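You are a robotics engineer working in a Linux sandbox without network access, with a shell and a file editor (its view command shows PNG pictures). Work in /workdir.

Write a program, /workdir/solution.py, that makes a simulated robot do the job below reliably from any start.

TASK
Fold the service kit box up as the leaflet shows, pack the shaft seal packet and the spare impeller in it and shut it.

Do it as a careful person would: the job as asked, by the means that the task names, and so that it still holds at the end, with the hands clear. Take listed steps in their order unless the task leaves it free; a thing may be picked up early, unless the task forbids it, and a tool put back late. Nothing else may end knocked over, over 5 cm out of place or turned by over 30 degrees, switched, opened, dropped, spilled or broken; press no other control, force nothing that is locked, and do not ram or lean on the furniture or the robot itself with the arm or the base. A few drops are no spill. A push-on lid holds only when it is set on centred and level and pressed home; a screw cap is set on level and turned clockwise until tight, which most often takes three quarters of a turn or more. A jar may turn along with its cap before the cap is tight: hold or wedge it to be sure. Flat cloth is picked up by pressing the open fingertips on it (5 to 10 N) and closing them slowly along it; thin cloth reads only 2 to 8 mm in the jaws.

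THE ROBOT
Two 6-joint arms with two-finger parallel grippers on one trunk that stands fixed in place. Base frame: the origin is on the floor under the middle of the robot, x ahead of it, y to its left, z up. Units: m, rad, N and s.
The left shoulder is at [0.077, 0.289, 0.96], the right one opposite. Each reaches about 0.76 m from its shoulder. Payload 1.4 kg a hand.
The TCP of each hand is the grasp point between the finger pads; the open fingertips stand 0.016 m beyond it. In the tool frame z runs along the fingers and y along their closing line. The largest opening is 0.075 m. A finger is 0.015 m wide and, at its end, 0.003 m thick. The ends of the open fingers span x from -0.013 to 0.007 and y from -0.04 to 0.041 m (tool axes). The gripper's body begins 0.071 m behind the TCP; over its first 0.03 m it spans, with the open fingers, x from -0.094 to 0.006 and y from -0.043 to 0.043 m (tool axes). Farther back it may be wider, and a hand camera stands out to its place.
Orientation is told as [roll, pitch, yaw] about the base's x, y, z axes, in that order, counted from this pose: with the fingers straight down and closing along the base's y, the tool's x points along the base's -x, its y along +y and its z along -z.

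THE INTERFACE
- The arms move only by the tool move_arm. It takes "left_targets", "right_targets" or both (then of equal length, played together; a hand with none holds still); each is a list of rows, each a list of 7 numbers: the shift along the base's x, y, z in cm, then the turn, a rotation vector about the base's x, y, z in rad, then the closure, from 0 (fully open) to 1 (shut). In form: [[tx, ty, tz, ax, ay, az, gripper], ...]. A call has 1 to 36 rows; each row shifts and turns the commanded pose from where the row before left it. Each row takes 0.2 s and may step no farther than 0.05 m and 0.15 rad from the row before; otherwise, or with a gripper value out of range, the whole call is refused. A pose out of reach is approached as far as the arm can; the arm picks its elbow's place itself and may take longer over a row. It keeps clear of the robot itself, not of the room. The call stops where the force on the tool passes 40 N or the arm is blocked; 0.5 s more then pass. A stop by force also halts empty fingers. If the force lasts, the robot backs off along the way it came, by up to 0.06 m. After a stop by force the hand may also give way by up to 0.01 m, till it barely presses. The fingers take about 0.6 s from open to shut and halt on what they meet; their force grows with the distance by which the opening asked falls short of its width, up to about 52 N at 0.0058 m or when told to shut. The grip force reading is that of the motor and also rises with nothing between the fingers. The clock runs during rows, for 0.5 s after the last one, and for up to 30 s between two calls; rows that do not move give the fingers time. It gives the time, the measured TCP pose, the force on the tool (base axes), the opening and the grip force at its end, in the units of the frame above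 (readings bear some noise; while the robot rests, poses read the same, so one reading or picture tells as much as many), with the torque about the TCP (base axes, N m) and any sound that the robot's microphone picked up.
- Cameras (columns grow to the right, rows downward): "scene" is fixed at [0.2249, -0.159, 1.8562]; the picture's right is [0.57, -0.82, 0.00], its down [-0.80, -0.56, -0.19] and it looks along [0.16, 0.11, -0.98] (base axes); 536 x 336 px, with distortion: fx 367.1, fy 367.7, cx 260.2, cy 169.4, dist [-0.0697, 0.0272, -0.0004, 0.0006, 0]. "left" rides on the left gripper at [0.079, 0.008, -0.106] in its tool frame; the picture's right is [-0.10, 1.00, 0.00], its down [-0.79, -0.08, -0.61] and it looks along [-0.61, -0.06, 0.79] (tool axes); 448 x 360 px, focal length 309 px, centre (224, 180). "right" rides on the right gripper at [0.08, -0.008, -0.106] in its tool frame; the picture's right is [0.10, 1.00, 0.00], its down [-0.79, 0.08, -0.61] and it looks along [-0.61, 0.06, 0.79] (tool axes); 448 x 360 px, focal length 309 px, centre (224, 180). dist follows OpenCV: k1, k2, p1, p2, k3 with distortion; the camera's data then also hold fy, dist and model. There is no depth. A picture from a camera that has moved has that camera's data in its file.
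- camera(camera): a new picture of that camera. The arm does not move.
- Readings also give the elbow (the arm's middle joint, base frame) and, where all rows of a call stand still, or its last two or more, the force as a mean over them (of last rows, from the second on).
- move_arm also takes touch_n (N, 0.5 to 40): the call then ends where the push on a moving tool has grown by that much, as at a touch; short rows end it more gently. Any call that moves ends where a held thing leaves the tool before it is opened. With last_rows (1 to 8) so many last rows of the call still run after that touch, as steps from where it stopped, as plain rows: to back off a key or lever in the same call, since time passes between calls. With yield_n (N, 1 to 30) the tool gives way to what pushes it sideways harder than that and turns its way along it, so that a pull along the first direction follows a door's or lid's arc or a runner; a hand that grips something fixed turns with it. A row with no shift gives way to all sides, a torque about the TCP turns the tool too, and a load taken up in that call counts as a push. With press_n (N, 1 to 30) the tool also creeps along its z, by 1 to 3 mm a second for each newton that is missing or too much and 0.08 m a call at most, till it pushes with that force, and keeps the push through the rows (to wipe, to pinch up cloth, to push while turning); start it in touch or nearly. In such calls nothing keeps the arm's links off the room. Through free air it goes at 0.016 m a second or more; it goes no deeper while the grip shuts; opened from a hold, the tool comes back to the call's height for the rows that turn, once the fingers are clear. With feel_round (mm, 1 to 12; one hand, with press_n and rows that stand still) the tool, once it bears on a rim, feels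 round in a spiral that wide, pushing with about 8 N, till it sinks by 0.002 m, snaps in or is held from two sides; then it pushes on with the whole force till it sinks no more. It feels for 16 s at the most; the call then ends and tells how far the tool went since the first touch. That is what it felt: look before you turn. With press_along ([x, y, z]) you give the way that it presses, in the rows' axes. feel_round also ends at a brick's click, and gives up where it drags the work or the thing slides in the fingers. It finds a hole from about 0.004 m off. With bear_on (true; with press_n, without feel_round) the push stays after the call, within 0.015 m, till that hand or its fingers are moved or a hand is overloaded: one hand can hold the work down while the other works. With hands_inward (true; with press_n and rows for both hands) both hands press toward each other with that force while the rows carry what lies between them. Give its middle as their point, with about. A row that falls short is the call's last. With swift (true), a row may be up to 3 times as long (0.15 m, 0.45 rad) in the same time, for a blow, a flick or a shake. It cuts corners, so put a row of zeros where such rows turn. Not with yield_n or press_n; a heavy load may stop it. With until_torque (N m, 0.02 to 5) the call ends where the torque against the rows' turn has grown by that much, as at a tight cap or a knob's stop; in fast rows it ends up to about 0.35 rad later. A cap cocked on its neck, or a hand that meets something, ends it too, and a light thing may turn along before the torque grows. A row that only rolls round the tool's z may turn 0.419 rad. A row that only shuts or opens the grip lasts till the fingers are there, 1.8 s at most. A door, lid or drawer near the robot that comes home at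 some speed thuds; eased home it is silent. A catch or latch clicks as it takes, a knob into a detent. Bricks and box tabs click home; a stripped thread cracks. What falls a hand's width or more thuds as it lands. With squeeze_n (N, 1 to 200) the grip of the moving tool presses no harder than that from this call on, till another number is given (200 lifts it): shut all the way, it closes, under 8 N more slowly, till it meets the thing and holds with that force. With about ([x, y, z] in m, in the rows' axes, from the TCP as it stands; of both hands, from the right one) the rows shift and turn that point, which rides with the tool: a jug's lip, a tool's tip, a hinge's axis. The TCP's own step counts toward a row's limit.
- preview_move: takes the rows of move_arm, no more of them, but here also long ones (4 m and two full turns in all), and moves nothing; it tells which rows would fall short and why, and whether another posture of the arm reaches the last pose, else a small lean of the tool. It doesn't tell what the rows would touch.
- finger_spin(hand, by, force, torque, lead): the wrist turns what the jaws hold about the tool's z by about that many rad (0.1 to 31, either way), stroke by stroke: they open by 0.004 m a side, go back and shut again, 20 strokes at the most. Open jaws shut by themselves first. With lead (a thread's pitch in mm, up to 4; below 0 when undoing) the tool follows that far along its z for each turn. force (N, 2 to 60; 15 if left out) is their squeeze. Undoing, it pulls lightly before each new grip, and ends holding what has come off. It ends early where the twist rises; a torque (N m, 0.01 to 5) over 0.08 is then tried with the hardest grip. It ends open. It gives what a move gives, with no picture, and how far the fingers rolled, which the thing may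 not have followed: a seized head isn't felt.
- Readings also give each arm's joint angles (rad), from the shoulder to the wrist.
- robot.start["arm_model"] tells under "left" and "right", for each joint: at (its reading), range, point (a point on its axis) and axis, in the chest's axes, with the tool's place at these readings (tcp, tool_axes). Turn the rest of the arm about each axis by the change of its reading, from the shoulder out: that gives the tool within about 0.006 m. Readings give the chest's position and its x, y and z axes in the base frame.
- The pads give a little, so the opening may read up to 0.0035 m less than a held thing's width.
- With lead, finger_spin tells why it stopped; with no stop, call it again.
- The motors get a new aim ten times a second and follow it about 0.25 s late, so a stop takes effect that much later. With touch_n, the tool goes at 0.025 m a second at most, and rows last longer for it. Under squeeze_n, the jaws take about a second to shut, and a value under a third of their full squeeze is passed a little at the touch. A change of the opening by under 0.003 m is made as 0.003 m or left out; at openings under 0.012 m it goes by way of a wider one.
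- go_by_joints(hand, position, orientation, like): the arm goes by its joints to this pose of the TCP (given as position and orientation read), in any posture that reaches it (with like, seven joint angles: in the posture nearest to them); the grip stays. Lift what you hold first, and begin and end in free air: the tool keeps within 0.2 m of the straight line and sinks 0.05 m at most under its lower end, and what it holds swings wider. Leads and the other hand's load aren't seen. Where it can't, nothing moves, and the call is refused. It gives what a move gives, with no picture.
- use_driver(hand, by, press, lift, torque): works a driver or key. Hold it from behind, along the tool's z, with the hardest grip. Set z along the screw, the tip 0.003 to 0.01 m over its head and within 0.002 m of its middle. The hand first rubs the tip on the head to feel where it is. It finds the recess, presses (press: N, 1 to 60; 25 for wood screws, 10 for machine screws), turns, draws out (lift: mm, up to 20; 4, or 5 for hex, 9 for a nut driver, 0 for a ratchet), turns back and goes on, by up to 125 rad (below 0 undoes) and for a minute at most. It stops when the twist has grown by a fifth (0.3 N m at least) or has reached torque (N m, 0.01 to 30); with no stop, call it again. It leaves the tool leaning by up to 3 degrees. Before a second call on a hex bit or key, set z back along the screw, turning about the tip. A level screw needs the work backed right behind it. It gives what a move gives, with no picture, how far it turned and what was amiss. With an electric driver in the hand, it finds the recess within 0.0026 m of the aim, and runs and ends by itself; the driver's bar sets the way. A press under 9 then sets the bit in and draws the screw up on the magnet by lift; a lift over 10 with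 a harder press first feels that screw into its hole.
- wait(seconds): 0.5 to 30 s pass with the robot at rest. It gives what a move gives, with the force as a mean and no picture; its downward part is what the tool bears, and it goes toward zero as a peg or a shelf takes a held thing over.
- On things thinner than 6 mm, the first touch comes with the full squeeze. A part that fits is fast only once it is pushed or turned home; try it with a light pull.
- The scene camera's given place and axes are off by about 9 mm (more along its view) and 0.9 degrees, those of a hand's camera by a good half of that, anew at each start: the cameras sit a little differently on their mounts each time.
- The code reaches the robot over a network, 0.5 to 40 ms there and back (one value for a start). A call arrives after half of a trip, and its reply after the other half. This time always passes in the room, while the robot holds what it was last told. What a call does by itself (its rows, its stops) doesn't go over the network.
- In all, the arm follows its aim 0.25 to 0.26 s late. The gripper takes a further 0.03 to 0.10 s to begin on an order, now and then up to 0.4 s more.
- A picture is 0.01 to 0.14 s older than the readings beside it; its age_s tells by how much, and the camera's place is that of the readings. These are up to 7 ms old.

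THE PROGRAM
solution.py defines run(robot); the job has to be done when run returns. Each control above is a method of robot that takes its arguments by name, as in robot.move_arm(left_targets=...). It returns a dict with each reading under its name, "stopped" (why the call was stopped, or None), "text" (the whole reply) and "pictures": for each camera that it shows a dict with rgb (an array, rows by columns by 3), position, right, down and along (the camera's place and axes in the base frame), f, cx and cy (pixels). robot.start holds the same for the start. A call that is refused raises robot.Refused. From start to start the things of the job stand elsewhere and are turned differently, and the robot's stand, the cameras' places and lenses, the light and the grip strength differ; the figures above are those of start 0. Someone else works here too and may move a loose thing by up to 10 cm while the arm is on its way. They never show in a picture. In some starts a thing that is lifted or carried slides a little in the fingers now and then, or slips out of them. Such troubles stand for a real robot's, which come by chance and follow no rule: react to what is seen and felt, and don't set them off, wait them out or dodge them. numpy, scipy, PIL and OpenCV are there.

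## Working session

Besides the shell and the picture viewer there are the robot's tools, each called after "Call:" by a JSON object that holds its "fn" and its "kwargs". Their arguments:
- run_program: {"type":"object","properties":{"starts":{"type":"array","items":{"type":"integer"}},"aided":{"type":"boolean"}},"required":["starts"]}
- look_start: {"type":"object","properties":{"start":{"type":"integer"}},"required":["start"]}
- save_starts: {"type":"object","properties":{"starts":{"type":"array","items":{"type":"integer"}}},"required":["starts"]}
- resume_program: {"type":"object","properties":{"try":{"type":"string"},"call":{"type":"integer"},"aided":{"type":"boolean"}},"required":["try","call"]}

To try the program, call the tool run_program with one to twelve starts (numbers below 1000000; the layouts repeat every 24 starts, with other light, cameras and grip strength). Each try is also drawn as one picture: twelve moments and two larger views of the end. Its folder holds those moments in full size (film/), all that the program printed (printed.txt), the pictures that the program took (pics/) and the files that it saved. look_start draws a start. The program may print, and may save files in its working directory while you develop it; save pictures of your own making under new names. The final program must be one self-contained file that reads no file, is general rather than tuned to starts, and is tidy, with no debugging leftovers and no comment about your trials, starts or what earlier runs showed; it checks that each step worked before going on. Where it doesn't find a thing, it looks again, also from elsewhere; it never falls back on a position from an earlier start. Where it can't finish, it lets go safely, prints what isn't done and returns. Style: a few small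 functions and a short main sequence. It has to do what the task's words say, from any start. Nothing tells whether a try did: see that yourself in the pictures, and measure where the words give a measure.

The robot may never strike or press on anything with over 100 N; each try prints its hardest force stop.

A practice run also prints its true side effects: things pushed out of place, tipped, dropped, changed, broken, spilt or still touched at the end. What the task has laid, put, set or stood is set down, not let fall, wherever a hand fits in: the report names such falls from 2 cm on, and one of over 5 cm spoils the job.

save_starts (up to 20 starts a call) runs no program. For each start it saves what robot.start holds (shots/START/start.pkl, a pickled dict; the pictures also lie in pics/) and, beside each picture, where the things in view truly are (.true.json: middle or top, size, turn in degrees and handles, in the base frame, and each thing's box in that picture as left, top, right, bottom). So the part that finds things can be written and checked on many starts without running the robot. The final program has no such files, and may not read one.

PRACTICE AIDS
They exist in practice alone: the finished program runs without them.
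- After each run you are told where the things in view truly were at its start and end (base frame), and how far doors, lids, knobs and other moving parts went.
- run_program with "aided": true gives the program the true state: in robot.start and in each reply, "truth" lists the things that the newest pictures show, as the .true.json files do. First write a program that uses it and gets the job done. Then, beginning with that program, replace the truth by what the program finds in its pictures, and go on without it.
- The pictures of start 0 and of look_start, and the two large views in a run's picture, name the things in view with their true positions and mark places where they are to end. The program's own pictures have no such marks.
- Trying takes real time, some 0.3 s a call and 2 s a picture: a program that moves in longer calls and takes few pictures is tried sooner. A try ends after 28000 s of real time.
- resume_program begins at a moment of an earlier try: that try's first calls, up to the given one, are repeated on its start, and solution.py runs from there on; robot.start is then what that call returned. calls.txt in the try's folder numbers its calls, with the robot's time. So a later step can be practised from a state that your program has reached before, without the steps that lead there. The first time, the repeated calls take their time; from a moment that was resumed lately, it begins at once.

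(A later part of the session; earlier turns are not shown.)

Call:
{"fn": "run_program", "kwargs": {"starts": [2028,2029,2030,2031,2032,2033,2034,2035,2036,2037,2038,2039]}}

```text
start 2028: the program ran to its end; ended at 1159 s after 549 calls; force stops 0; side effects: none; picture: runs/136_start2028/film.png
truly, at the start (base frame, m): service kit box middle [0.395, 0.1, 0.741], turned 51.0 degrees; shaft seal packet middle [0.613, -0.101, 0.749], turned 170.0 degrees; service kit box inside top [0.393, 0.101, 0.743], turned 51.0 degrees; spare impeller middle [0.574, -0.241, 0.748], turned 100.0 degrees; service kit box back wall middle [0.315, 0.165, 0.741], turned to -0.0 degrees (shut 90.0, open 0.0); service kit box left back ear middle [0.244, 0.077, 0.741], turned to 0.0 degrees (shut 90.0, open 0.0); service kit box left side middle [0.323, 0.012, 0.741], turned to -0.0 degrees (shut 90.0, open 0.0); service kit box lid middle [0.239, 0.227, 0.741], turned to 0.0 degrees (shut 90.0, open 0.0); service kit box left lid wing middle [0.172, 0.15, 0.741], turned to 0.0 degrees (shut 90.0, open 0.0); service kit box right back ear middle [0.387, 0.252, 0.741], turned to 0.0 degrees (shut 90.0, open 0.0); service kit box front wall middle [0.475, 0.035, 0.741], turned to -0.0 degrees (shut 90.0, open 0.0); service kit box right side middle [0.466, 0.188, 0.741], turned to -0.0 degrees (shut 90.0, open 0.0); service kit box left front ear middle [0.403, -0.052, 0.741], turned to -0.0 degrees (shut 90.0, open 0.0); service kit box wall top middle [0.498, 0.016, 0.741], turned to -0.0 degrees (shut 90.0, open 0.0); service kit box right lid wing middle [0.301, 0.308, 0.741], turned to 0.0 degrees (shut 90.0, open 0.0); service kit box right front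 ear middle [0.546, 0.123, 0.741], turned to -0.0 degrees (shut 90.0, open 0.0)
truly, at the end (base frame, m): service kit box middle [0.423, 0.049, 0.741], turned 8.0 degrees; shaft seal packet middle [0.451, 0.053, 0.752], turned -172.0 degrees; service kit box inside top [0.423, 0.051, 0.743], turned 8.0 degrees; spare impeller middle [0.381, 0.042, 0.751], turned 100.0 degrees; service kit box wall top middle [0.433, -0.024, 0.795], turned to 86.1 degrees (shut 90.0, open 0.0); service kit box left back ear middle [0.357, 0.114, 0.768], turned to 89.5 degrees (shut 90.0, open 0.0); service kit box front wall middle [0.434, -0.027, 0.768], turned to 89.5 degrees (shut 90.0, open 0.0); service kit box inner wall middle [0.433, -0.02, 0.769], turned to 93.1 degrees (shut 90.0, open 0.0); service kit box back wall middle [0.412, 0.126, 0.768], turned to 87.6 degrees (shut 90.0, open 0.0); service kit box lid flap middle [0.432, -0.016, 0.774], turned to 87.8 degrees (shut 90.0, open 0.0); leaflet middle [0.631, 0.402, 0.873], turned -39.0 degrees; service kit box right back ear middle [0.47, 0.13, 0.768], turned to 89.5 degrees (shut 90.0, open 0.0); service kit box right front ear middle [0.49, -0.016, 0.768], turned to 89.6 degrees (shut 90.0, open 0.0); service kit box left side middle [0.338, 0.037, 0.768], turned to 90.3 degrees (shut 90.0, open 0.0); service kit box left lid wing middle [0.342, 0.041, 0.775], turned to 90.3 degrees (shut 90.0, open 0.0); service kit box lid middle [0.422, 0.056, 0.795], turned to 91.9 degrees (shut 90.0, open 0.0)
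truly, parts that move: service kit box back wall turns from 90 (shut) to 0 (open) degrees: -0 at the start, -2 to 90.5 on the way, 87.6 at the end; service kit box left back ear turns from 90 (shut) to 0 (open) degrees: 0 at the start, -50.9 to 147.8 on the way, 89.5 at the end; service kit box left side turns from 90 (shut) to 0 (open) degrees: -0 at the start, -0 to 152.7 on the way, 90.3 at the end; service kit box lid turns from 90 (shut) to 0 (open) degrees: 0 at the start, -0.6 to 92.2 on the way, 91.9 at the end; service kit box left lid wing turns from 90 (shut) to 0 (open) degrees: 0 at the start, 0 to 156.3 on the way, 90.3 at the end; service kit box right back ear turns from 90 (shut) to 0 (open) degrees: 0 at the start, -30 to 147 on the way, 89.5 at the end; service kit box front wall turns from 90 (shut) to 0 (open) degrees: -0 at the start, -0 to 90.5 on the way, 89.5 at the end; service kit box right side turns from 90 (shut) to 0 (open) degrees: -0 at the start, -0 to 147.4 on the way, 89.6 at the end

start 2029: the program ran to its end; ended at 1287 s after 611 calls; force stops 0; side effects: none; picture: runs/136_start2029/film.png
truly, at the start (base frame, m): service kit box middle [0.437, 0.047, 0.741], turned 68.0 degrees; shaft seal packet middle [0.704, -0.027, 0.749], turned 18.0 degrees; service kit box inside top [0.435, 0.048, 0.743], turned 68.0 degrees; spare impeller middle [0.544, -0.149, 0.748], turned -125.0 degrees; service kit box back wall middle [0.341, 0.087, 0.741], turned to -0.0 degrees (shut 90.0, open 0.0); service kit box lid middle [0.251, 0.124, 0.741], turned to 0.0 degrees (shut 90.0, open 0.0); service kit box right back ear middle [0.385, 0.191, 0.741], turned to 0.0 degrees (shut 90.0, open 0.0); service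 kit box left back ear middle [0.299, -0.018, 0.741], turned to 0.0 degrees (shut 90.0, open 0.0); service kit box right lid wing middle [0.287, 0.22, 0.741], turned to 0.0 degrees (shut 90.0, open 0.0); service kit box left lid wing middle [0.209, 0.031, 0.741], turned to 0.0 degrees (shut 90.0, open 0.0); service kit box lid flap middle [0.164, 0.159, 0.741], turned to 0.0 degrees (shut 90.0, open 0.0); service kit box right side middle [0.48, 0.152, 0.741], turned to -0.0 degrees (shut 90.0, open 0.0); service kit box left side middle [0.394, -0.057, 0.741], turned to -0.0 degrees (shut 90.0, open 0.0); service kit box front wall middle [0.532, 0.008, 0.741], turned to -0.0 degrees (shut 90.0, open 0.0); service kit box right front ear middle [0.575, 0.113, 0.741], turned to -0.0 degrees (shut 90.0, open 0.0); service kit box left front ear middle [0.489, -0.096, 0.741], turned to -0.0 degrees (shut 90.0, open 0.0)
truly, at the end (base frame, m): service kit box middle [0.399, 0.023, 0.741], turned 11.0 degrees; shaft seal packet middle [0.422, 0.032, 0.752], turned 10.0 degrees; service kit box inside top [0.399, 0.025, 0.743], turned 11.0 degrees; spare impeller middle [0.362, 0.02, 0.76], turned -123.0 degrees; leaflet middle [0.483, 0.451, 0.873], turned -26.0 degrees; service kit box wall top middle [0.414, -0.049, 0.795], turned to 88.3 degrees (shut 90.0, open 0.0); service kit box front wall middle [0.414, -0.052, 0.768], turned to 89.5 degrees (shut 90.0, open 0.0); service kit box inner wall middle [0.413, -0.045, 0.769], turned to 90.9 degrees (shut 90.0, open 0.0); service kit box lid flap middle [0.412, -0.041, 0.773], turned to 87.7 degrees (shut 90.0, open 0.0); service kit box left side middle [0.314, 0.006, 0.768], turned to 89.8 degrees (shut 90.0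, open 0.0); service kit box left back ear middle [0.329, 0.084, 0.768], turned to 89.5 degrees (shut 90.0, open 0.0); service kit box lid middle [0.398, 0.03, 0.795], turned to 92.0 degrees (shut 90.0, open 0.0); service kit box right back ear middle [0.441, 0.106, 0.768], turned to 89.5 degrees (shut 90.0, open 0.0); service kit box right lid wing middle [0.477, 0.042, 0.775], turned to 95.0 degrees (shut 90.0, open 0.0); service kit box right side middle [0.484, 0.04, 0.768], turned to 89.7 degrees (shut 90.0, open 0.0)
truly, parts that move: service kit box back wall turns from 90 (shut) to 0 (open) degrees: -0 at the start, -2.2 to 90.5 on the way, 87.6 at the end; service kit box lid turns from 90 (shut) to 0 (open) degrees: 0 at the start, -0.6 to 92.2 on the way, 92 at the end; service kit box right back ear turns from 90 (shut) to 0 (open) degrees: 0 at the start, -50.6 to 147.6 on the way, 89.5 at the end; service kit box left back ear turns from 90 (shut) to 0 (open) degrees: 0 at the start, -71.3 to 147.4 on the way, 89.5 at the end; service kit box right lid wing turns from 90 (shut) to 0 (open) degrees: 0 at the start, 0 to 166 on the way, 95 at the end; service kit box left lid wing turns from 90 (shut) to 0 (open) degrees: 0 at the start, 0 to 163.8 on the way, 94 at the end; service kit box lid flap turns from 90 (shut) to 0 (open) degrees: 0 at the start, 0 to 131.8 on the way, 87.7 at the end; service kit box right side turns from 90 (shut) to 0 (open) degrees: -0 at the start, -0 to 152.7 on the way, 89.7 at the end

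start 2030: the program ran to its end; ended at 1101 s after 547 calls; force stops 0; side effects: none; picture: runs/136_start2030/film.png
truly, at the start (base frame, m): service kit box middle [0.329, 0.16, 0.741], turned 53.0 degrees; shaft seal packet middle [0.714, 0.013, 0.749], turned -110.0 degrees; service kit box inside top [0.328, 0.161, 0.743], turned 53.0 degrees; spare impeller middle [0.527, -0.103, 0.748], turned 18.0 degrees; service kit box back wall middle [0.247, 0.223, 0.741], turned to -0.0 degrees (shut 90.0, open 0.0); service kit box right back ear middle [0.316, 0.312, 0.741], turned to 0.0 degrees (shut 90.0, open 0.0); service kit box right side middle [0.398, 0.25, 0.741], turned to -0.0 degrees (shut 90.0, open 0.0); service kit box lid middle [0.169, 0.282, 0.741], turned to 0.0 degrees (shut 90.0, open 0.0); service kit box right lid wing middle [0.229, 0.365, 0.741], turned to 0.0 degrees (shut 90.0, open 0.0); service kit box left back ear middle [0.179, 0.132, 0.741], turned to 0.0 degrees (shut 90.0, open 0.0); service kit box front wall middle [0.411, 0.097, 0.741], turned to -0.0 degrees (shut 90.0, open 0.0); service kit box left side middle [0.26, 0.07, 0.741], turned to -0.0 degrees (shut 90.0, open 0.0); service kit box right front ear middle [0.479, 0.187, 0.741], turned to -0.0 degrees (shut 90.0, open 0.0); service kit box wall top middle [0.435, 0.079, 0.741], turned to -0.0 degrees (shut 90.0, open 0.0); service kit box left lid wing middle [0.105, 0.203, 0.741], turned to 0.0 degrees (shut 90.0, open 0.0); service kit box inner wall middle [0.458, 0.061, 0.741], turned to -0.0 degrees (shut 90.0, open 0.0)
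truly, at the end (base frame, m): service kit box middle [0.418, 0.051, 0.741], turned 10.0 degrees; shaft seal packet middle [0.445, 0.057, 0.752], turned -170.0 degrees; service kit box inside top [0.417, 0.053, 0.743], turned 10.0 degrees; spare impeller middle [0.377, 0.045, 0.751], turned 3.0 degrees; service kit box wall top middle [0.43, -0.021, 0.795], turned to 83.7 degrees (shut 90.0, open 0.0); service kit box front wall middle [0.43, -0.025, 0.768], turned to 89.5 degrees (shut 90.0, open 0.0); service kit box inner wall middle [0.429, -0.018, 0.769], turned to 95.5 degrees (shut 90.0, open 0.0); service kit box lid flap middle [0.428, -0.013, 0.774], turned to 87.9 degrees (shut 90.0, open 0.0); service kit box left back ear middle [0.349, 0.114, 0.768], turned to 89.5 degrees (shut 90.0, open 0.0); service kit box left side middle [0.332, 0.037, 0.768], turned to 90.2 degrees (shut 90.0, open 0.0); service kit box right front ear middle [0.486, -0.012, 0.768], turned to 89.6 degrees (shut 90.0, open 0.0); leaflet middle [0.621, 0.452, 0.873], turned -39.0 degrees; service kit box right back ear middle [0.462, 0.133, 0.768], turned to 89.5 degrees (shut 90.0, open 0.0); service kit box lid middle [0.417, 0.058, 0.795], turned to 91.8 degrees (shut 90.0, open 0.0)
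truly, parts that move: service kit box back wall turns from 90 (shut) to 0 (open) degrees: -0 at the start, -2 to 90.5 on the way, 87.6 at the end; service kit box right back ear turns from 90 (shut) to 0 (open) degrees: 0 at the start, -41.1 to 147.6 on the way, 89.5 at the end; service kit box right side turns from 90 (shut) to 0 (open) degrees: -0 at the start, -0 to 150 on the way, 89.5 at the end; service kit box lid turns from 90 (shut) to 0 (open) degrees: 0 at the start, -0.7 to 92.2 on the way, 91.8 at the end; service kit box right lid wing turns from 90 (shut) to 0 (open) degrees: 0 at the start, 0 to 172 on the way, 98.8 at the end; service kit box left back ear turns from 90 (shut) to 0 (open) degrees: 0 at the start, -55.7 to 146.7 on the way, 89.5 at the end; service kit box front wall turns from 90 (shut) to 0 (open) degrees: -0 at the start, -0 to 90.5 on the way, 89.5 at the end; service kit box left side turns from 90 (shut) to 0 (open) degrees: -0 at the start, -0 to 154.1 on the way, 90.2 at the end

start 2031: the program ran to its end; ended at 1378 s after 685 calls; force stops 0; side effects: none; picture: runs/136_start2031/film.png
truly, at the start (base frame, m): service kit box middle [0.514, 0.137, 0.741], turned 20.0 degrees; shaft seal packet middle [0.575, -0.131, 0.749], turned -72.0 degrees; service kit box inside top [0.514, 0.139, 0.743], turned 20.0 degrees; spare impeller middle [0.392, -0.103, 0.748], turned -92.0 degrees; service kit box left back ear middle [0.373, 0.195, 0.741], turned to 0.0 degrees (shut 90.0, open 0.0); service kit box left side middle [0.408, 0.099, 0.741], turned to -0.0 degrees (shut 90.0, open 0.0); service kit box left lid wing middle [0.348, 0.295, 0.741], turned to 0.0 degrees (shut 90.0, open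 0.0); service kit box back wall middle [0.479, 0.235, 0.741], turned to -0.0 degrees (shut 90.0, open 0.0); service kit box lid middle [0.445, 0.327, 0.741], turned to 0.0 degrees (shut 90.0, open 0.0); service kit box left front ear middle [0.443, 0.002, 0.741], turned to -0.0 degrees (shut 90.0, open 0.0); service kit box front wall middle [0.549, 0.04, 0.741], turned to -0.0 degrees (shut 90.0, open 0.0); service kit box right back ear middle [0.585, 0.272, 0.741], turned to 0.0 degrees (shut 90.0, open 0.0); service kit box lid flap middle [0.413, 0.414, 0.741], turned to 0.0 degrees (shut 90.0, open 0.0); service kit box wall top middle [0.56, 0.012, 0.741], turned to -0.0 degrees (shut 90.0, open 0.0); service kit box right side middle [0.62, 0.176, 0.741], turned to -0.0 degrees (shut 90.0, open 0.0); service kit box right lid wing middle [0.54, 0.365, 0.741], turned to 0.0 degrees (shut 90.0, open 0.0)
truly, at the end (base frame, m): service kit box middle [0.419, 0.05, 0.741], turned 8.0 degrees; shaft seal packet middle [0.448, 0.056, 0.752], turned -170.0 degrees; service kit box inside top [0.419, 0.052, 0.743], turned 8.0 degrees; spare impeller middle [0.379, 0.045, 0.751], turned -127.0 degrees; service kit box wall top middle [0.43, -0.023, 0.795], turned to 80.6 degrees (shut 90.0, open 0.0); service kit box front wall middle [0.43, -0.026, 0.768], turned to 89.5 degrees (shut 90.0, open 0.0); service kit box left back ear middle [0.351, 0.114, 0.768], turned to 89.5 degrees (shut 90.0, open 0.0); service kit box inner wall middle [0.429, -0.019, 0.769], turned to 98.5 degrees (shut 90.0, open 0.0); service kit box lid flap middle [0.428, -0.014, 0.769], turned to 86.2 degrees (shut 90.0, open 0.0); service kit box back wall middle [0.407, 0.127, 0.768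], turned to 87.7 degrees (shut 90.0, open 0.0); service kit box right front ear middle [0.486, -0.014, 0.768], turned to 89.6 degrees (shut 90.0, open 0.0); service kit box right back ear middle [0.465, 0.131, 0.768], turned to 89.5 degrees (shut 90.0, open 0.0); service kit box lid middle [0.418, 0.057, 0.793], turned to 93.6 degrees (shut 90.0, open 0.0)
truly, parts that move: service kit box left back ear turns from 90 (shut) to 0 (open) degrees: 0 at the start, -47.4 to 148.2 on the way, 89.5 at the end; service kit box left side turns from 90 (shut) to 0 (open) degrees: -0 at the start, -0.1 to 151.7 on the way, 90 at the end; service kit box left lid wing turns from 90 (shut) to 0 (open) degrees: 0 at the start, 0 to 157.1 on the way, 90.3 at the end; service kit box back wall turns from 90 (shut) to 0 (open) degrees: -0 at the start, -1.1 to 90.5 on the way, 87.7 at the end; service kit box lid turns from 90 (shut) to 0 (open) degrees: 0 at the start, -0.6 to 93.6 on the way, 93.6 at the end; service kit box left front ear turns from 90 (shut) to 0 (open) degrees: -0 at the start, -47.5 to 148.2 on the way, 89.6 at the end; service kit box front wall turns from 90 (shut) to 0 (open) degrees: -0 at the start, -0.1 to 90.5 on the way, 89.5 at the end; service kit box right back ear turns from 90 (shut) to 0 (open) degrees: 0 at the start, -60.7 to 147.4 on the way, 89.5 at the end

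start 2032: the program ran to its end; ended at 1156 s after 567 calls; force stops 1, the hardest at 40 N; side effects: none; picture: runs/136_start2032/film.png
truly, at the start (base frame, m): service kit box middle [0.329, 0.127, 0.741], turned 33.0 degrees; shaft seal packet middle [0.572, 0.052, 0.749], turned 43.0 degrees; service kit box inside top [0.328, 0.128, 0.743], turned 33.0 degrees; spare impeller middle [0.616, -0.152, 0.748], turned 163.0 degrees; service kit box left front ear middle [0.291, -0.021, 0.741], turned to -0.0 degrees (shut 90.0, open 0.0); service kit box inner wall middle [0.419, -0.009, 0.741], turned to -0.0 degrees (shut 90.0, open 0.0); service kit box wall top middle [0.403, 0.016, 0.741], turned to -0.0 degrees (shut 90.0, open 0.0); service kit box front wall middle [0.386, 0.041, 0.741], turned to -0.0 degrees (shut 90.0, open 0.0); service kit box back wall middle [0.272, 0.213, 0.741], turned to -0.0 degrees (shut 90.0, open 0.0); service kit box left side middle [0.235, 0.065, 0.741], turned to -0.0 degrees (shut 90.0, open 0.0); service kit box right side middle [0.423, 0.189, 0.741], turned to -0.0 degrees (shut 90.0, open 0.0); service kit box right back ear middle [0.367, 0.275, 0.741], turned to 0.0 degrees (shut 90.0, open 0.0); service kit box lid middle [0.218, 0.295, 0.741], turned to 0.0 degrees (shut 90.0, open 0.0); service kit box right front ear middle [0.48, 0.104, 0.741], turned to -0.0 degrees (shut 90.0, open 0.0); service kit box left lid wing middle [0.131, 0.241, 0.741], turned to 0.0 degrees (shut 90.0, open 0.0); service kit box right lid wing middle [0.302, 0.354, 0.741], turned to 0.0 degrees (shut 90.0, open 0.0)
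truly, at the end (base frame, m): service kit box middle [0.413, 0.053, 0.741], turned 13.0 degrees; shaft seal packet middle [0.442, 0.065, 0.752], turned 13.0 degrees; service kit box inside top [0.413, 0.055, 0.743], turned 13.0 degrees; spare impeller middle [0.376, 0.047, 0.751], turned 161.0 degrees; leaflet middle [0.509, 0.473, 0.873], turned -46.0 degrees; service kit box wall top middle [0.43, -0.018, 0.795], turned to 81.2 degrees (shut 90.0, open 0.0); service kit box front wall middle [0.431, -0.022, 0.768], turned to 89.5 degrees (shut 90.0, open 0.0); service kit box inner wall middle [0.43, -0.015, 0.769], turned to 97.9 degrees (shut 90.0, open 0.0); service kit box lid flap middle [0.429, -0.01, 0.773], turned to 87.6 degrees (shut 90.0, open 0.0); service kit box left back ear middle [0.341, 0.111, 0.768], turned to 89.5 degrees (shut 90.0, open 0.0); service kit box left side middle [0.329, 0.033, 0.768], turned to 90.3 degrees (shut 90.0, open 0.0); service kit box right front ear middle [0.486, -0.005, 0.768], turned to 89.6 degrees (shut 90.0, open 0.0); service kit box right back ear middle [0.452, 0.138, 0.768], turned to 89.5 degrees (shut 90.0, open 0.0); service kit box lid middle [0.412, 0.06, 0.795], turned to 92.2 degrees (shut 90.0, open 0.0)
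truly, parts that move: service kit box left front ear turns from 90 (shut) to 0 (open) degrees: -0 at the start, -62.7 to 148.5 on the way, 89.6 at the end; service kit box inner wall turns from 90 (shut) to 0 (open) degrees: -0 at the start, -0.2 to 109.9 on the way, 97.9 at the end; service kit box wall top turns from 90 (shut) to 0 (open) degrees: -0 at the start, -0.5 to 98.4 on the way, 81.2 at the end; service kit box front wall turns from 90 (shut) to 0 (open) degrees: -0 at the start, -0.1 to 90.5 on the way, 89.5 at the end; service kit box back wall turns from 90 (shut) to 0 (open) degrees: -0 at the start, -3.6 to 90.5 on the way, 87.6 at the end; service kit box left side turns from 90 (shut) to 0 (open) degrees: -0 at the start, -0 to 156.1 on the way, 90.3 at the end; service kit box right side turns from 90 (shut) to 0 (open) degrees: -0 at the start, -0 to 156.4 on the way, 89.5 at the end; service kit box right back ear turns from 90 (shut) to 0 (open) degrees: 0 at the start, -63.4 to 147.8 on the way, 89.5 at the end

start 2033: the program ran to its end; ended at 1128 s after 563 calls; force stops 0; side effects: none; picture: runs/136_start2033/film.png
truly, at the start (base frame, m): service kit box middle [0.378, 0.138, 0.741], turned 26.0 degrees; shaft seal packet middle [0.525, -0.039, 0.749], turned 15.0 degrees; service kit box inside top [0.377, 0.14, 0.743], turned 26.0 degrees; spare impeller middle [0.582, -0.122, 0.748], turned -133.0 degrees; service kit box left side middle [0.275, 0.089, 0.741], turned to -0.0 degrees (shut 90.0, open 0.0); service kit box left back ear middle [0.231, 0.182, 0.741], turned to 0.0 degrees (shut 90.0, open 0.0); service kit box back wall middle [0.333, 0.231, 0.741], turned to -0.0 degrees (shut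 90.0, open 0.0); service kit box left front ear middle [0.32, -0.003, 0.741], turned to -0.0 degrees (shut 90.0, open 0.0); service kit box front wall middle [0.422, 0.045, 0.741], turned to -0.0 degrees (shut 90.0, open 0.0); service kit box wall top middle [0.435, 0.018, 0.741], turned to -0.0 degrees (shut 90.0, open 0.0); service kit box right side middle [0.48, 0.187, 0.741], turned to -0.0 degrees (shut 90.0, open 0.0); service kit box inner wall middle [0.448, -0.009, 0.741], turned to -0.0 degrees (shut 90.0, open 0.0); service kit box left lid wing middle [0.197, 0.278, 0.741], turned to 0.0 degrees (shut 90.0, open 0.0); service kit box lid middle [0.291, 0.32, 0.741], turned to 0.0 degrees (shut 90.0, open 0.0); service kit box right back ear middle [0.435, 0.279, 0.741], turned to 0.0 degrees (shut 90.0, open 0.0); service kit box right front ear middle [0.524, 0.094, 0.741], turned to -0.0 degrees (shut 90.0, open 0.0)
truly, at the end (base frame, m): service kit box middle [0.427, 0.05, 0.741], turned 7.0 degrees; shaft seal packet middle [0.455, 0.054, 0.752], turned 10.0 degrees; service kit box inside top [0.426, 0.051, 0.743], turned 7.0 degrees; spare impeller middle [0.386, 0.046, 0.751], turned -148.0 degrees; service kit box wall top middle [0.436, -0.023, 0.795], turned to 86.8 degrees (shut 90.0, open 0.0); service kit box front wall middle [0.437, -0.027, 0.768], turned to 89.5 degrees (shut 90.0, open 0.0); service kit box left back ear middle [0.361, 0.115, 0.768], turned to 89.5 degrees (shut 90.0, open 0.0); service kit box inner wall middle [0.436, -0.02, 0.769], turned to 92.4 degrees (shut 90.0, open 0.0); service kit box lid flap middle [0.435, -0.015, 0.774], turned to 87.8 degrees (shut 90.0, open 0.0); service kit box right front ear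 middle [0.493, -0.016, 0.768], turned to 89.6 degrees (shut 90.0, open 0.0); service kit box right back ear middle [0.474, 0.13, 0.768], turned to 89.5 degrees (shut 90.0, open 0.0); service kit box lid middle [0.426, 0.057, 0.795], turned to 91.9 degrees (shut 90.0, open 0.0); leaflet middle [0.677, 0.366, 0.873], turned -60.0 degrees
truly, parts that move: service kit box left side turns from 90 (shut) to 0 (open) degrees: -0 at the start, -0 to 150.1 on the way, 90.5 at the end; service kit box left back ear turns from 90 (shut) to 0 (open) degrees: 0 at the start, -20.1 to 148.5 on the way, 89.5 at the end; service kit box back wall turns from 90 (shut) to 0 (open) degrees: -0 at the start, -1.7 to 90.5 on the way, 87.6 at the end; service kit box left front ear turns from 90 (shut) to 0 (open) degrees: -0 at the start, -41.6 to 147.9 on the way, 89.6 at the end; service kit box front wall turns from 90 (shut) to 0 (open) degrees: -0 at the start, -0.1 to 90.5 on the way, 89.5 at the end; service kit box wall top turns from 90 (shut) to 0 (open) degrees: -0 at the start, -0 to 98.4 on the way, 86.8 at the end; service kit box right side turns from 90 (shut) to 0 (open) degrees: -0 at the start, -0 to 150.6 on the way, 89.5 at the end; service kit box inner wall turns from 90 (shut) to 0 (open) degrees: -0 at the start, -0.3 to 109.8 on the way, 92.4 at the end

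start 2034: the program ran to its end; ended at 1183 s after 585 calls; force stops 0; side effects: none; picture: runs/136_start2034/film.png
truly, at the start (base frame, m): service kit box middle [0.305, 0.233, 0.741], turned 27.0 degrees; shaft seal packet middle [0.545, 0.174, 0.749], turned -173.0 degrees; service kit box inside top [0.304, 0.234, 0.743], turned 27.0 degrees; spare impeller middle [0.567, -0.144, 0.748], turned 110.0 degrees; service kit box back wall middle [0.257, 0.324, 0.741], turned to -0.0 degrees (shut 90.0, open 0.0); service kit box right back ear middle [0.358, 0.376, 0.741], turned to 0.0 degrees (shut 90.0, open 0.0); service kit box right side middle [0.405, 0.285, 0.741], turned to -0.0 degrees (shut 90.0, open 0.0); service kit box right lid wing middle [0.301, 0.461, 0.741], turned to 0.0 degrees (shut 90.0, open 0.0); service kit box lid middle [0.212, 0.411, 0.741], turned to 0.0 degrees (shut 90.0, open 0.0); leaflet middle [0.445, 0.536, 0.873], turned -51.0 degrees; service kit box left back ear middle [0.157, 0.272, 0.741], turned to 0.0 degrees (shut 90.0, open 0.0); service kit box left side middle [0.204, 0.18, 0.741], turned to -0.0 degrees (shut 90.0, open 0.0); service kit box left lid wing middle [0.12, 0.367, 0.741], turned to 0.0 degrees (shut 90.0, open 0.0); service kit box front wall middle [0.352, 0.141, 0.741], turned to -0.0 degrees (shut 90.0, open 0.0); service kit box right front ear middle [0.452, 0.194, 0.741], turned to -0.0 degrees (shut 90.0, open 0.0); service kit box lid flap middle [0.169, 0.494, 0.741], turned to 0.0 degrees (shut 90.0, open 0.0)
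truly, at the end (base frame, m): service kit box middle [0.401, 0.029, 0.741], turned 11.0 degrees; shaft seal packet middle [0.431, 0.035, 0.752], turned -167.0 degrees; service kit box inside top [0.401, 0.031, 0.743], turned 11.0 degrees; spare impeller middle [0.355, 0.019, 0.751], turned 111.0 degrees; leaflet middle [0.445, 0.536, 0.873], turned -51.0 degrees; service kit box wall top middle [0.414, -0.043, 0.795], turned to 86.9 degrees (shut 90.0, open 0.0); service kit box front wall middle [0.415, -0.046, 0.768], turned to 89.5 degrees (shut 90.0, open 0.0); service kit box inner wall middle [0.414, -0.039, 0.769], turned to 92.3 degrees (shut 90.0, open 0.0); service kit box lid flap middle [0.413, -0.035, 0.774], turned to 88.0 degrees (shut 90.0, open 0.0); service kit box left back ear middle [0.331, 0.091, 0.768], turned to 89.5 degrees (shut 90.0, open 0.0); service kit box back wall middle [0.387, 0.106, 0.768], turned to 87.6 degrees (shut 90.0, open 0.0); service kit box left side middle [0.316, 0.014, 0.768], turned to 89.8 degrees (shut 90.0, open 0.0); service kit box right front ear middle [0.471, -0.032, 0.768], turned to 89.6 degrees (shut 90.0, open 0.0); service kit box right back ear middle [0.444, 0.112, 0.768], turned to 89.5 degrees (shut 90.0, open 0.0); service kit box lid middle [0.4, 0.036, 0.795], turned to 91.6 degrees (shut 90.0, open 0.0)
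truly, parts that move: service kit box back wall turns from 90 (shut) to 0 (open) degrees: -0 at the start, -1.7 to 90.5 on the way, 87.6 at the end; service kit box right back ear turns from 90 (shut) to 0 (open) degrees: 0 at the start, -69.2 to 147.4 on the way, 89.5 at the end; service kit box right side turns from 90 (shut) to 0 (open) degrees: -0 at the start, -0 to 158.2 on the way, 89.5 at the end; service kit box right lid wing turns from 90 (shut) to 0 (open) degrees: 0 at the start, 0 to 170.4 on the way, 97.8 at the end; service kit box lid turns from 90 (shut) to 0 (open) degrees: 0 at the start, -0.6 to 92.2 on the way, 91.6 at the end; service kit box left back ear turns from 90 (shut) to 0 (open) degrees: 0 at the start, -44.3 to 148.2 on the way, 89.5 at the end; service kit box left side turns from 90 (shut) to 0 (open) degrees: -0 at the start, -0 to 150.8 on the way, 89.8 at the end; service kit box left lid wing turns from 90 (shut) to 0 (open) degrees: 0 at the start, 0 to 156.1 on the way, 90.1 at the end

start 2035: the program ran to its end; ended at 1244 s after 608 calls; force stops 0; side effects: none; picture: runs/136_start2035/film.png
truly, at the start (base frame, m): service kit box middle [0.474, 0.18, 0.741], turned 24.0 degrees; shaft seal packet middle [0.583, -0.138, 0.749], turned 127.0 degrees; service kit box inside top [0.473, 0.182, 0.743], turned 24.0 degrees; spare impeller middle [0.444, -0.216, 0.748], turned 172.0 degrees; service kit box left side middle [0.37, 0.134, 0.741], turned to -0.0 degrees (shut 90.0, open 0.0); service kit box left back ear middle [0.329, 0.228, 0.741], turned to 0.0 degrees (shut 90.0, open 0.0); service kit box back wall middle [0.432, 0.275, 0.741], turned to -0.0 degrees (shut 90.0,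 open 0.0); service kit box left front ear middle [0.412, 0.041, 0.741], turned to -0.0 degrees (shut 90.0, open 0.0); service kit box left lid wing middle [0.298, 0.326, 0.741], turned to 0.0 degrees (shut 90.0, open 0.0); service kit box front wall middle [0.515, 0.086, 0.741], turned to -0.0 degrees (shut 90.0, open 0.0); service kit box wall top middle [0.527, 0.058, 0.741], turned to -0.0 degrees (shut 90.0, open 0.0); service kit box lid middle [0.392, 0.364, 0.741], turned to 0.0 degrees (shut 90.0, open 0.0); service kit box inner wall middle [0.539, 0.031, 0.741], turned to -0.0 degrees (shut 90.0, open 0.0); service kit box right side middle [0.577, 0.226, 0.741], turned to -0.0 degrees (shut 90.0, open 0.0); service kit box right back ear middle [0.536, 0.32, 0.741], turned to 0.0 degrees (shut 90.0, open 0.0); service kit box right front ear middle [0.618, 0.132, 0.741], turned to -0.0 degrees (shut 90.0, open 0.0)
truly, at the end (base frame, m): service kit box middle [0.425, 0.053, 0.741], turned 7.0 degrees; shaft seal packet middle [0.453, 0.055, 0.752], turned -171.0 degrees; service kit box inside top [0.425, 0.054, 0.743], turned 7.0 degrees; spare impeller middle [0.385, 0.044, 0.751], turned 173.0 degrees; service kit box left back ear middle [0.359, 0.118, 0.768], turned to 89.5 degrees (shut 90.0, open 0.0); service kit box wall top middle [0.435, -0.02, 0.795], turned to 87.1 degrees (shut 90.0, open 0.0); service kit box front wall middle [0.435, -0.024, 0.768], turned to 89.5 degrees (shut 90.0, open 0.0); service kit box back wall middle [0.415, 0.13, 0.768], turned to 87.6 degrees (shut 90.0, open 0.0); service kit box inner wall middle [0.434, -0.017, 0.769], turned to 92.1 degrees (shut 90.0, open 0.0); service kit box lid flap middle [0.434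, -0.012, 0.773], turned to 87.5 degrees (shut 90.0, open 0.0); service kit box right back ear middle [0.473, 0.133, 0.768], turned to 89.5 degrees (shut 90.0, open 0.0); service kit box right front ear middle [0.492, -0.013, 0.768], turned to 89.6 degrees (shut 90.0, open 0.0); service kit box left side middle [0.34, 0.041, 0.768], turned to 90.2 degrees (shut 90.0, open 0.0); service kit box left lid wing middle [0.344, 0.046, 0.774], turned to 91.5 degrees (shut 90.0, open 0.0); service kit box lid middle [0.424, 0.06, 0.795], turned to 92.3 degrees (shut 90.0, open 0.0)
truly, parts that move: service kit box left side turns from 90 (shut) to 0 (open) degrees: -0 at the start, -0.1 to 153.4 on the way, 90.2 at the end; service kit box left back ear turns from 90 (shut) to 0 (open) degrees: 0 at the start, -53.6 to 147 on the way, 89.5 at the end; service kit box back wall turns from 90 (shut) to 0 (open) degrees: -0 at the start, -1.6 to 90.5 on the way, 87.6 at the end; service kit box left front ear turns from 90 (shut) to 0 (open) degrees: -0 at the start, -53.7 to 148.2 on the way, 89.6 at the end; service kit box left lid wing turns from 90 (shut) to 0 (open) degrees: 0 at the start, 0 to 159.8 on the way, 91.5 at the end; service kit box front wall turns from 90 (shut) to 0 (open) degrees: -0 at the start, -0.1 to 90.5 on the way, 89.5 at the end; service kit box wall top turns from 90 (shut) to 0 (open) degrees: -0 at the start, -0.3 to 98.4 on the way, 87.1 at the end; service kit box lid turns from 90 (shut) to 0 (open) degrees: 0 at the start, -0.7 to 92.3 on the way, 92.3 at the end

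start 2036: the program ran to its end; ended at 1483 s after 703 calls; force stops 0; side effects: none; picture: runs/136_start2036/film.png
truly, at the start (base frame, m): service kit box middle [0.52, 0.179, 0.741], turned 33.0 degrees; shaft seal packet middle [0.563, -0.173, 0.749], turned 131.0 degrees; service kit box inside top [0.519, 0.18, 0.743], turned 33.0 degrees; spare impeller middle [0.408, -0.087, 0.748], turned 178.0 degrees; service kit box left back ear middle [0.369, 0.202, 0.741], turned to 0.0 degrees (shut 90.0, open 0.0); service kit box left lid wing middle [0.322, 0.293, 0.741], turned to 0.0 degrees (shut 90.0, open 0.0); service kit box left side middle [0.426, 0.116, 0.741], turned to -0.0 degrees (shut 90.0, open 0.0); service kit box back wall middle [0.463, 0.265, 0.741], turned to -0.0 degrees (shut 90.0, open 0.0); service kit box lid middle [0.41, 0.347, 0.741], turned to -0.0 degrees (shut 90.0, open 0.0); service kit box lid flap middle [0.358, 0.425, 0.741], turned to 0.0 degrees (shut 90.0, open 0.0); service kit box left front ear middle [0.482, 0.031, 0.741], turned to -0.0 degrees (shut 90.0, open 0.0); service kit box right lid wing middle [0.493, 0.406, 0.741], turned to 0.0 degrees (shut 90.0, open 0.0); service kit box right back ear middle [0.558, 0.326, 0.741], turned to 0.0 degrees (shut 90.0, open 0.0); service kit box front wall middle [0.577, 0.092, 0.741], turned to -0.0 degrees (shut 90.0, open 0.0); service kit box right side middle [0.615, 0.241, 0.741], turned to -0.0 degrees (shut 90.0, open 0.0); service kit box wall top middle [0.593, 0.067, 0.741], turned to -0.0 degrees (shut 90.0, open 0.0)
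truly, at the end (base frame, m): service kit box middle [0.435, 0.043, 0.741], turned 7.0 degrees; shaft seal packet middle [0.466, 0.047, 0.752], turned -174.0 degrees; service kit box inside top [0.435, 0.045, 0.743], turned 7.0 degrees; spare impeller middle [0.397, 0.039, 0.751], turned 150.0 degrees; service kit box wall top middle [0.444, -0.03, 0.795], turned to 83.3 degrees (shut 90.0, open 0.0); service kit box front wall middle [0.444, -0.033, 0.768], turned to 89.5 degrees (shut 90.0, open 0.0); service kit box left back ear middle [0.37, 0.109, 0.768], turned to 89.5 degrees (shut 90.0, open 0.0); service kit box inner wall middle [0.443, -0.026, 0.769], turned to 95.9 degrees (shut 90.0, open 0.0); service kit box lid flap middle [0.443, -0.022, 0.773], turned to 87.5 degrees (shut 90.0, open 0.0); service kit box left side middle [0.349, 0.033, 0.768], turned to 90.2 degrees (shut 90.0, open 0.0); service kit box left lid wing middle [0.353, 0.037, 0.774], turned to 89.8 degrees (shut 90.0, open 0.0); service kit box right front ear middle [0.501, -0.023, 0.768], turned to 89.6 degrees (shut 90.0, open 0.0); service kit box right back ear middle [0.483, 0.123, 0.768], turned to 89.5 degrees (shut 90.0, open 0.0); service kit box lid middle [0.434, 0.05, 0.795], turned to 92.2 degrees (shut 90.0, open 0.0)
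truly, parts that move: service kit box left back ear turns from 90 (shut) to 0 (open) degrees: 0 at the start, -44 to 147.8 on the way, 89.5 at the end; service kit box left lid wing turns from 90 (shut) to 0 (open) degrees: 0 at the start, 0 to 156.4 on the way, 89.8 at the end; service kit box left side turns from 90 (shut) to 0 (open) degrees: -0 at the start, -0.1 to 150.7 on the way, 90.2 at the end; service kit box back wall turns from 90 (shut) to 0 (open) degrees: -0 at the start, -2.3 to 90.5 on the way, 87.6 at the end; service kit box lid turns from 90 (shut) to 0 (open) degrees: -0 at the start, -0.6 to 92.4 on the way, 92.2 at the end; service kit box lid flap turns from 90 (shut) to 0 (open) degrees: 0 at the start, 0 to 130.2 on the way, 87.5 at the end; service kit box left front ear turns from 90 (shut) to 0 (open) degrees: -0 at the start, -44 to 147.6 on the way, 89.6 at the end; service kit box right lid wing turns from 90 (shut) to 0 (open) degrees: 0 at the start, -0.1 to 165.3 on the way, 94.9 at the end

start 2037: the program ran to its end; ended at 1310 s after 657 calls; force stops 0; side effects: none; picture: runs/136_start2037/film.png
truly, at the start (base frame, m): service kit box middle [0.501, 0.055, 0.741], turned 19.0 degrees; shaft seal packet middle [0.767, -0.179, 0.749], turned -83.0 degrees; service kit box inside top [0.5, 0.056, 0.743], turned 19.0 degrees; spare impeller middle [0.632, -0.221, 0.748], turned -42.0 degrees; service kit box left back ear middle [0.361, 0.116, 0.741], turned to 0.0 degrees (shut 90.0, open 0.0); service kit box left lid wing middle [0.339, 0.216, 0.741], turned to 0.0 degrees (shut 90.0, open 0.0); service kit box left side middle [0.393, 0.018, 0.741], turned to -0.0 degrees (shut 90.0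, open 0.0); service kit box back wall middle [0.468, 0.152, 0.741], turned to -0.0 degrees (shut 90.0, open 0.0); service kit box lid middle [0.436, 0.245, 0.741], turned to 0.0 degrees (shut 90.0, open 0.0); service kit box left front ear middle [0.426, -0.079, 0.741], turned to -0.0 degrees (shut 90.0, open 0.0); service kit box lid flap middle [0.407, 0.334, 0.741], turned to 0.0 degrees (shut 90.0, open 0.0); service kit box front wall middle [0.534, -0.043, 0.741], turned to -0.0 degrees (shut 90.0, open 0.0); service kit box right back ear middle [0.575, 0.188, 0.741], turned to 0.0 degrees (shut 90.0, open 0.0); service kit box right lid wing middle [0.532, 0.281, 0.741], turned to 0.0 degrees (shut 90.0, open 0.0); service kit box wall top middle [0.543, -0.072, 0.741], turned to -0.0 degrees (shut 90.0, open 0.0); service kit box inner wall middle [0.552, -0.1, 0.741], turned to -0.0 degrees (shut 90.0, open 0.0)
truly, at the end (base frame, m): service kit box middle [0.421, 0.06, 0.741], turned 8.0 degrees; shaft seal packet middle [0.443, 0.065, 0.752], turned -172.0 degrees; service kit box inside top [0.421, 0.061, 0.743], turned 8.0 degrees; spare impeller middle [0.375, 0.053, 0.751], turned -42.0 degrees; service kit box wall top middle [0.432, -0.013, 0.795], turned to 85.3 degrees (shut 90.0, open 0.0); service kit box left back ear middle [0.354, 0.124, 0.768], turned to 89.5 degrees (shut 90.0, open 0.0); service kit box front wall middle [0.432, -0.017, 0.768], turned to 89.5 degrees (shut 90.0, open 0.0); service kit box inner wall middle [0.431, -0.009, 0.769], turned to 93.9 degrees (shut 90.0, open 0.0); service kit box lid flap middle [0.431, -0.005, 0.773], turned to 87.6 degrees (shut 90.0, open 0.0); service kit box right back ear middle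 [0.467, 0.141, 0.768], turned to 89.5 degrees (shut 90.0, open 0.0); service kit box right front ear middle [0.489, -0.005, 0.768], turned to 89.6 degrees (shut 90.0, open 0.0); service kit box left side middle [0.336, 0.047, 0.768], turned to 90.2 degrees (shut 90.0, open 0.0); service kit box lid middle [0.42, 0.067, 0.795], turned to 92.1 degrees (shut 90.0, open 0.0)
truly, parts that move: service kit box left back ear turns from 90 (shut) to 0 (open) degrees: 0 at the start, -68.8 to 147.6 on the way, 89.5 at the end; service kit box left lid wing turns from 90 (shut) to 0 (open) degrees: 0 at the start, 0 to 160.2 on the way, 92.5 at the end; service kit box left side turns from 90 (shut) to 0 (open) degrees: -0 at the start, -0.1 to 158.1 on the way, 90.2 at the end; service kit box back wall turns from 90 (shut) to 0 (open) degrees: -0 at the start, -1.7 to 90.5 on the way, 87.6 at the end; service kit box lid turns from 90 (shut) to 0 (open) degrees: 0 at the start, -0.5 to 93.3 on the way, 92.1 at the end; service kit box left front ear turns from 90 (shut) to 0 (open) degrees: -0 at the start, -68.8 to 148.2 on the way, 89.6 at the end; service kit box lid flap turns from 90 (shut) to 0 (open) degrees: 0 at the start, 0 to 133.4 on the way, 87.6 at the end; service kit box front wall turns from 90 (shut) to 0 (open) degrees: -0 at the start, -0 to 90.5 on the way, 89.5 at the end

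start 2038: the program ran to its end; ended at 1431 s after 637 calls; force stops 0; side effects: none; picture: runs/136_start2038/film.png
truly, at the start (base frame, m): service kit box middle [0.37, 0.162, 0.741], turned 77.0 degrees; shaft seal packet middle [0.499, -0.041, 0.749], turned 20.0 degrees; service kit box inside top [0.368, 0.162, 0.743], turned 77.0 degrees; spare impeller middle [0.662, -0.001, 0.748], turned -176.0 degrees; service kit box back wall middle [0.269, 0.185, 0.741], turned to -0.0 degrees (shut 90.0, open 0.0); service kit box left back ear middle [0.244, 0.074, 0.741], turned to 0.0 degrees (shut 90.0, open 0.0); service kit box left side middle [0.344, 0.051, 0.741], turned to 0.0 degrees (shut 90.0, open 0.0); service kit box lid middle [0.173, 0.206, 0.741], turned to -0.0 degrees (shut 90.0, open 0.0); service kit box right back ear middle [0.295, 0.295, 0.741], turned to 0.0 degrees (shut 90.0, open 0.0); service kit box left lid wing middle [0.147, 0.108, 0.741], turned to 0.0 degrees (shut 90.0, open 0.0); service kit box right side middle [0.395, 0.272, 0.741], turned to -0.0 degrees (shut 90.0, open 0.0); service kit box front wall middle [0.47, 0.138, 0.741], turned to -0.0 degrees (shut 90.0, open 0.0); service kit box right lid wing middle [0.193, 0.307, 0.741], turned to 0.0 degrees (shut 90.0, open 0.0); service kit box left front ear middle [0.444, 0.028, 0.741], turned to -0.0 degrees (shut 90.0, open 0.0); service kit box wall top middle [0.499, 0.132, 0.741], turned to -0.0 degrees (shut 90.0, open 0.0); service kit box right front ear middle [0.495, 0.249, 0.741], turned to -0.0 degrees (shut 90.0, open 0.0)
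truly, at the end (base frame, m): service kit box middle [0.417, 0.051, 0.741], turned 9.0 degrees; shaft seal packet middle [0.446, 0.056, 0.752], turned 9.0 degrees; service kit box inside top [0.417, 0.053, 0.743], turned 9.0 degrees; spare impeller middle [0.376, 0.048, 0.751], turned -131.0 degrees; leaflet middle [0.555, 0.493, 0.873], turned -32.0 degrees; service kit box wall top middle [0.428, -0.021, 0.795], turned to 81.7 degrees (shut 90.0, open 0.0); service kit box front wall middle [0.429, -0.025, 0.768], turned to 89.5 degrees (shut 90.0, open 0.0); service kit box left back ear middle [0.35, 0.115, 0.768], turned to 89.5 degrees (shut 90.0, open 0.0); service kit box inner wall middle [0.428, -0.018, 0.769], turned to 97.5 degrees (shut 90.0, open 0.0); service kit box lid flap middle [0.427, -0.013, 0.771], turned to 86.9 degrees (shut 90.0, open 0.0); service kit box back wall middle [0.405, 0.128, 0.768], turned to 87.6 degrees (shut 90.0, open 0.0); service kit box right front ear middle [0.485, -0.013, 0.768], turned to 89.6 degrees (shut 90.0, open 0.0); service kit box left side middle [0.332, 0.038, 0.768], turned to 90.0 degrees (shut 90.0, open 0.0); service kit box left lid wing middle [0.336, 0.043, 0.774], turned to 91.2 degrees (shut 90.0, open 0.0); service kit box right back ear middle [0.463, 0.133, 0.768], turned to 89.5 degrees (shut 90.0, open 0.0); service kit box lid middle [0.416, 0.058, 0.794], turned to 92.8 degrees (shut 90.0, open 0.0)
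truly, parts that move: service kit box back wall turns from 90 (shut) to 0 (open) degrees: -0 at the start, -1.2 to 90.5 on the way, 87.6 at the end; service kit box left back ear turns from 90 (shut) to 0 (open) degrees: 0 at the start, -47.6 to 148.5 on the way, 89.5 at the end; service kit box left side turns from 90 (shut) to 0 (open) degrees: 0 at the start, -0.1 to 151.7 on the way, 90 at the end; service kit box lid turns from 90 (shut) to 0 (open) degrees: -0 at the start, -0.6 to 92.8 on the way, 92.8 at the end; service kit box right back ear turns from 90 (shut) to 0 (open) degrees: 0 at the start, -58.4 to 147.2 on the way, 89.5 at the end; service kit box left lid wing turns from 90 (shut) to 0 (open) degrees: 0 at the start, 0 to 158.7 on the way, 91.2 at the end; service kit box right side turns from 90 (shut) to 0 (open) degrees: -0 at the start, -0 to 154.9 on the way, 89.5 at the end; service kit box front wall turns from 90 (shut) to 0 (open) degrees: -0 at the start, -0 to 90.5 on the way, 89.5 at the end

start 2039: the program ran to its end; ended at 1340 s after 661 calls; force stops 0; side effects: none; picture: runs/136_start2039/film.png
truly, at the start (base frame, m): service kit box middle [0.429, 0.195, 0.741], turned -17.0 degrees; shaft seal packet middle [0.627, -0.139, 0.749], turned 103.0 degrees; service kit box inside top [0.43, 0.196, 0.743], turned -17.0 degrees; spare impeller middle [0.365, -0.23, 0.748], turned 148.0 degrees; service kit box left front ear middle [0.292, 0.129, 0.741], turned to -0.0 degrees (shut 90.0, open 0.0); service kit box front wall middle [0.4, 0.096, 0.741], turned to -0.0 degrees (shut 90.0, open 0.0); service kit box wall top middle [0.391, 0.067, 0.741], turned to -0.0 degrees (shut 90.0, open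 0.0); service kit box inner wall middle [0.382, 0.039, 0.741], turned to -0.0 degrees (shut 90.0, open 0.0); service kit box left side middle [0.321, 0.227, 0.741], turned to -0.0 degrees (shut 90.0, open 0.0); service kit box right front ear middle [0.508, 0.064, 0.741], turned to -0.0 degrees (shut 90.0, open 0.0); service kit box left back ear middle [0.351, 0.325, 0.741], turned to 0.0 degrees (shut 90.0, open 0.0); service kit box back wall middle [0.459, 0.293, 0.741], turned to -0.0 degrees (shut 90.0, open 0.0); service kit box right side middle [0.538, 0.162, 0.741], turned to -0.0 degrees (shut 90.0, open 0.0); service kit box left lid wing middle [0.391, 0.42, 0.741], turned to 0.0 degrees (shut 90.0, open 0.0); service kit box lid middle [0.488, 0.387, 0.741], turned to 0.0 degrees (shut 90.0, open 0.0); service kit box right lid wing middle [0.586, 0.361, 0.741], turned to 0.0 degrees (shut 90.0, open 0.0)
truly, at the end (base frame, m): service kit box middle [0.427, 0.047, 0.741], turned 9.0 degrees; shaft seal packet middle [0.456, 0.053, 0.752], turned 7.0 degrees; service kit box inside top [0.427, 0.049, 0.743], turned 9.0 degrees; spare impeller middle [0.39, 0.041, 0.751], turned 149.0 degrees; service kit box wall top middle [0.438, -0.026, 0.795], turned to 86.4 degrees (shut 90.0, open 0.0); service kit box front wall middle [0.439, -0.029, 0.768], turned to 89.5 degrees (shut 90.0, open 0.0); service kit box inner wall middle [0.438, -0.022, 0.769], turned to 92.9 degrees (shut 90.0, open 0.0); service kit box lid flap middle [0.437, -0.018, 0.773], turned to 87.7 degrees (shut 90.0, open 0.0); service kit box left back ear middle [0.359, 0.111, 0.768], turned to 89.5 degrees (shut 90.0, open 0.0); service kit box back wall middle [0.415, 0.124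, 0.768], turned to 87.6 degrees (shut 90.0, open 0.0); service kit box left side middle [0.341, 0.034, 0.768], turned to 89.9 degrees (shut 90.0, open 0.0); service kit box right front ear middle [0.495, -0.017, 0.768], turned to 89.6 degrees (shut 90.0, open 0.0); service kit box left lid wing middle [0.346, 0.038, 0.775], turned to 92.4 degrees (shut 90.0, open 0.0); service kit box right back ear middle [0.472, 0.128, 0.768], turned to 89.5 degrees (shut 90.0, open 0.0); service kit box lid middle [0.426, 0.054, 0.795], turned to 92.0 degrees (shut 90.0, open 0.0)
truly, parts that move: service kit box left front ear turns from 90 (shut) to 0 (open) degrees: -0 at the start, -47.7 to 148.5 on the way, 89.6 at the end; service kit box front wall turns from 90 (shut) to 0 (open) degrees: -0 at the start, -0.1 to 90.5 on the way, 89.5 at the end; service kit box wall top turns from 90 (shut) to 0 (open) degrees: -0 at the start, -0.7 to 98.3 on the way, 86.4 at the end; service kit box inner wall turns from 90 (shut) to 0 (open) degrees: -0 at the start, -0.6 to 108 on the way, 92.9 at the end; service kit box left side turns from 90 (shut) to 0 (open) degrees: -0 at the start, -0.1 to 151.8 on the way, 89.9 at the end; service kit box right front ear turns from 90 (shut) to 0 (open) degrees: -0 at the start, -41.1 to 147.1 on the way, 89.6 at the end; service kit box left back ear turns from 90 (shut) to 0 (open) degrees: 0 at the start, -47.6 to 148.8 on the way, 89.5 at the end; service kit box back wall turns from 90 (shut) to 0 (open) degrees: -0 at the start, -2.7 to 90.5 on the way, 87.6 at the end
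```

```bash
cd /workdir; for s in $(seq 2028 2039); do echo -n "$s: "; cat runs/136_start$s/printed.txt | head -3; echo; done; grep -n -i "force" runs/136_start2032/calls.txt | head; head -5 runs/136_start2032/calls.txt | cut -c1-300; ls runs/136_start2029 runs/136_start2029/film; ls runs/136_start2029/pics | grep png | tail -30 | tr '\n' ' '
```

```text
2028: 
2029: 
2030: 
2031: 
2032: 
2033: 
2034: 
2035: 
2036: 
2037: 
2038: 
2039: 
1 2.6 s move_arm
2 4.7 s move_arm
3 4.8 s camera
4 7.7 s move_arm
5 7.8 s camera
runs/136_start2029:
calls.txt
film
film.png
pics
printed.txt
solution.py

runs/136_start2029/film:
00_0s.png
01_54s.png
02_105s.png
03_226s.png
04_363s.png
05_502s.png
06_744s.png
07_842s.png
08_1024s.png
09_1128s.png
10_1207s.png
11_1287s.png
453_left.png 460_left.png 463_left.png 466_right.png 497_right.png 501_right.png 504_left.png 529_left.png 532_scene.png 533_scene.png 535_left.png 542_left.png 545_right.png 550_left.png 577_right.png 579_scene.png 581_right.png 585_scene.png 586_scene.png 588_right.png 592_right.png 597_right.png 600_right.png 602_right.png 606_right.png 611_right.png 614_right.png 616_left.png 663_scene.png 665_right.png 
```

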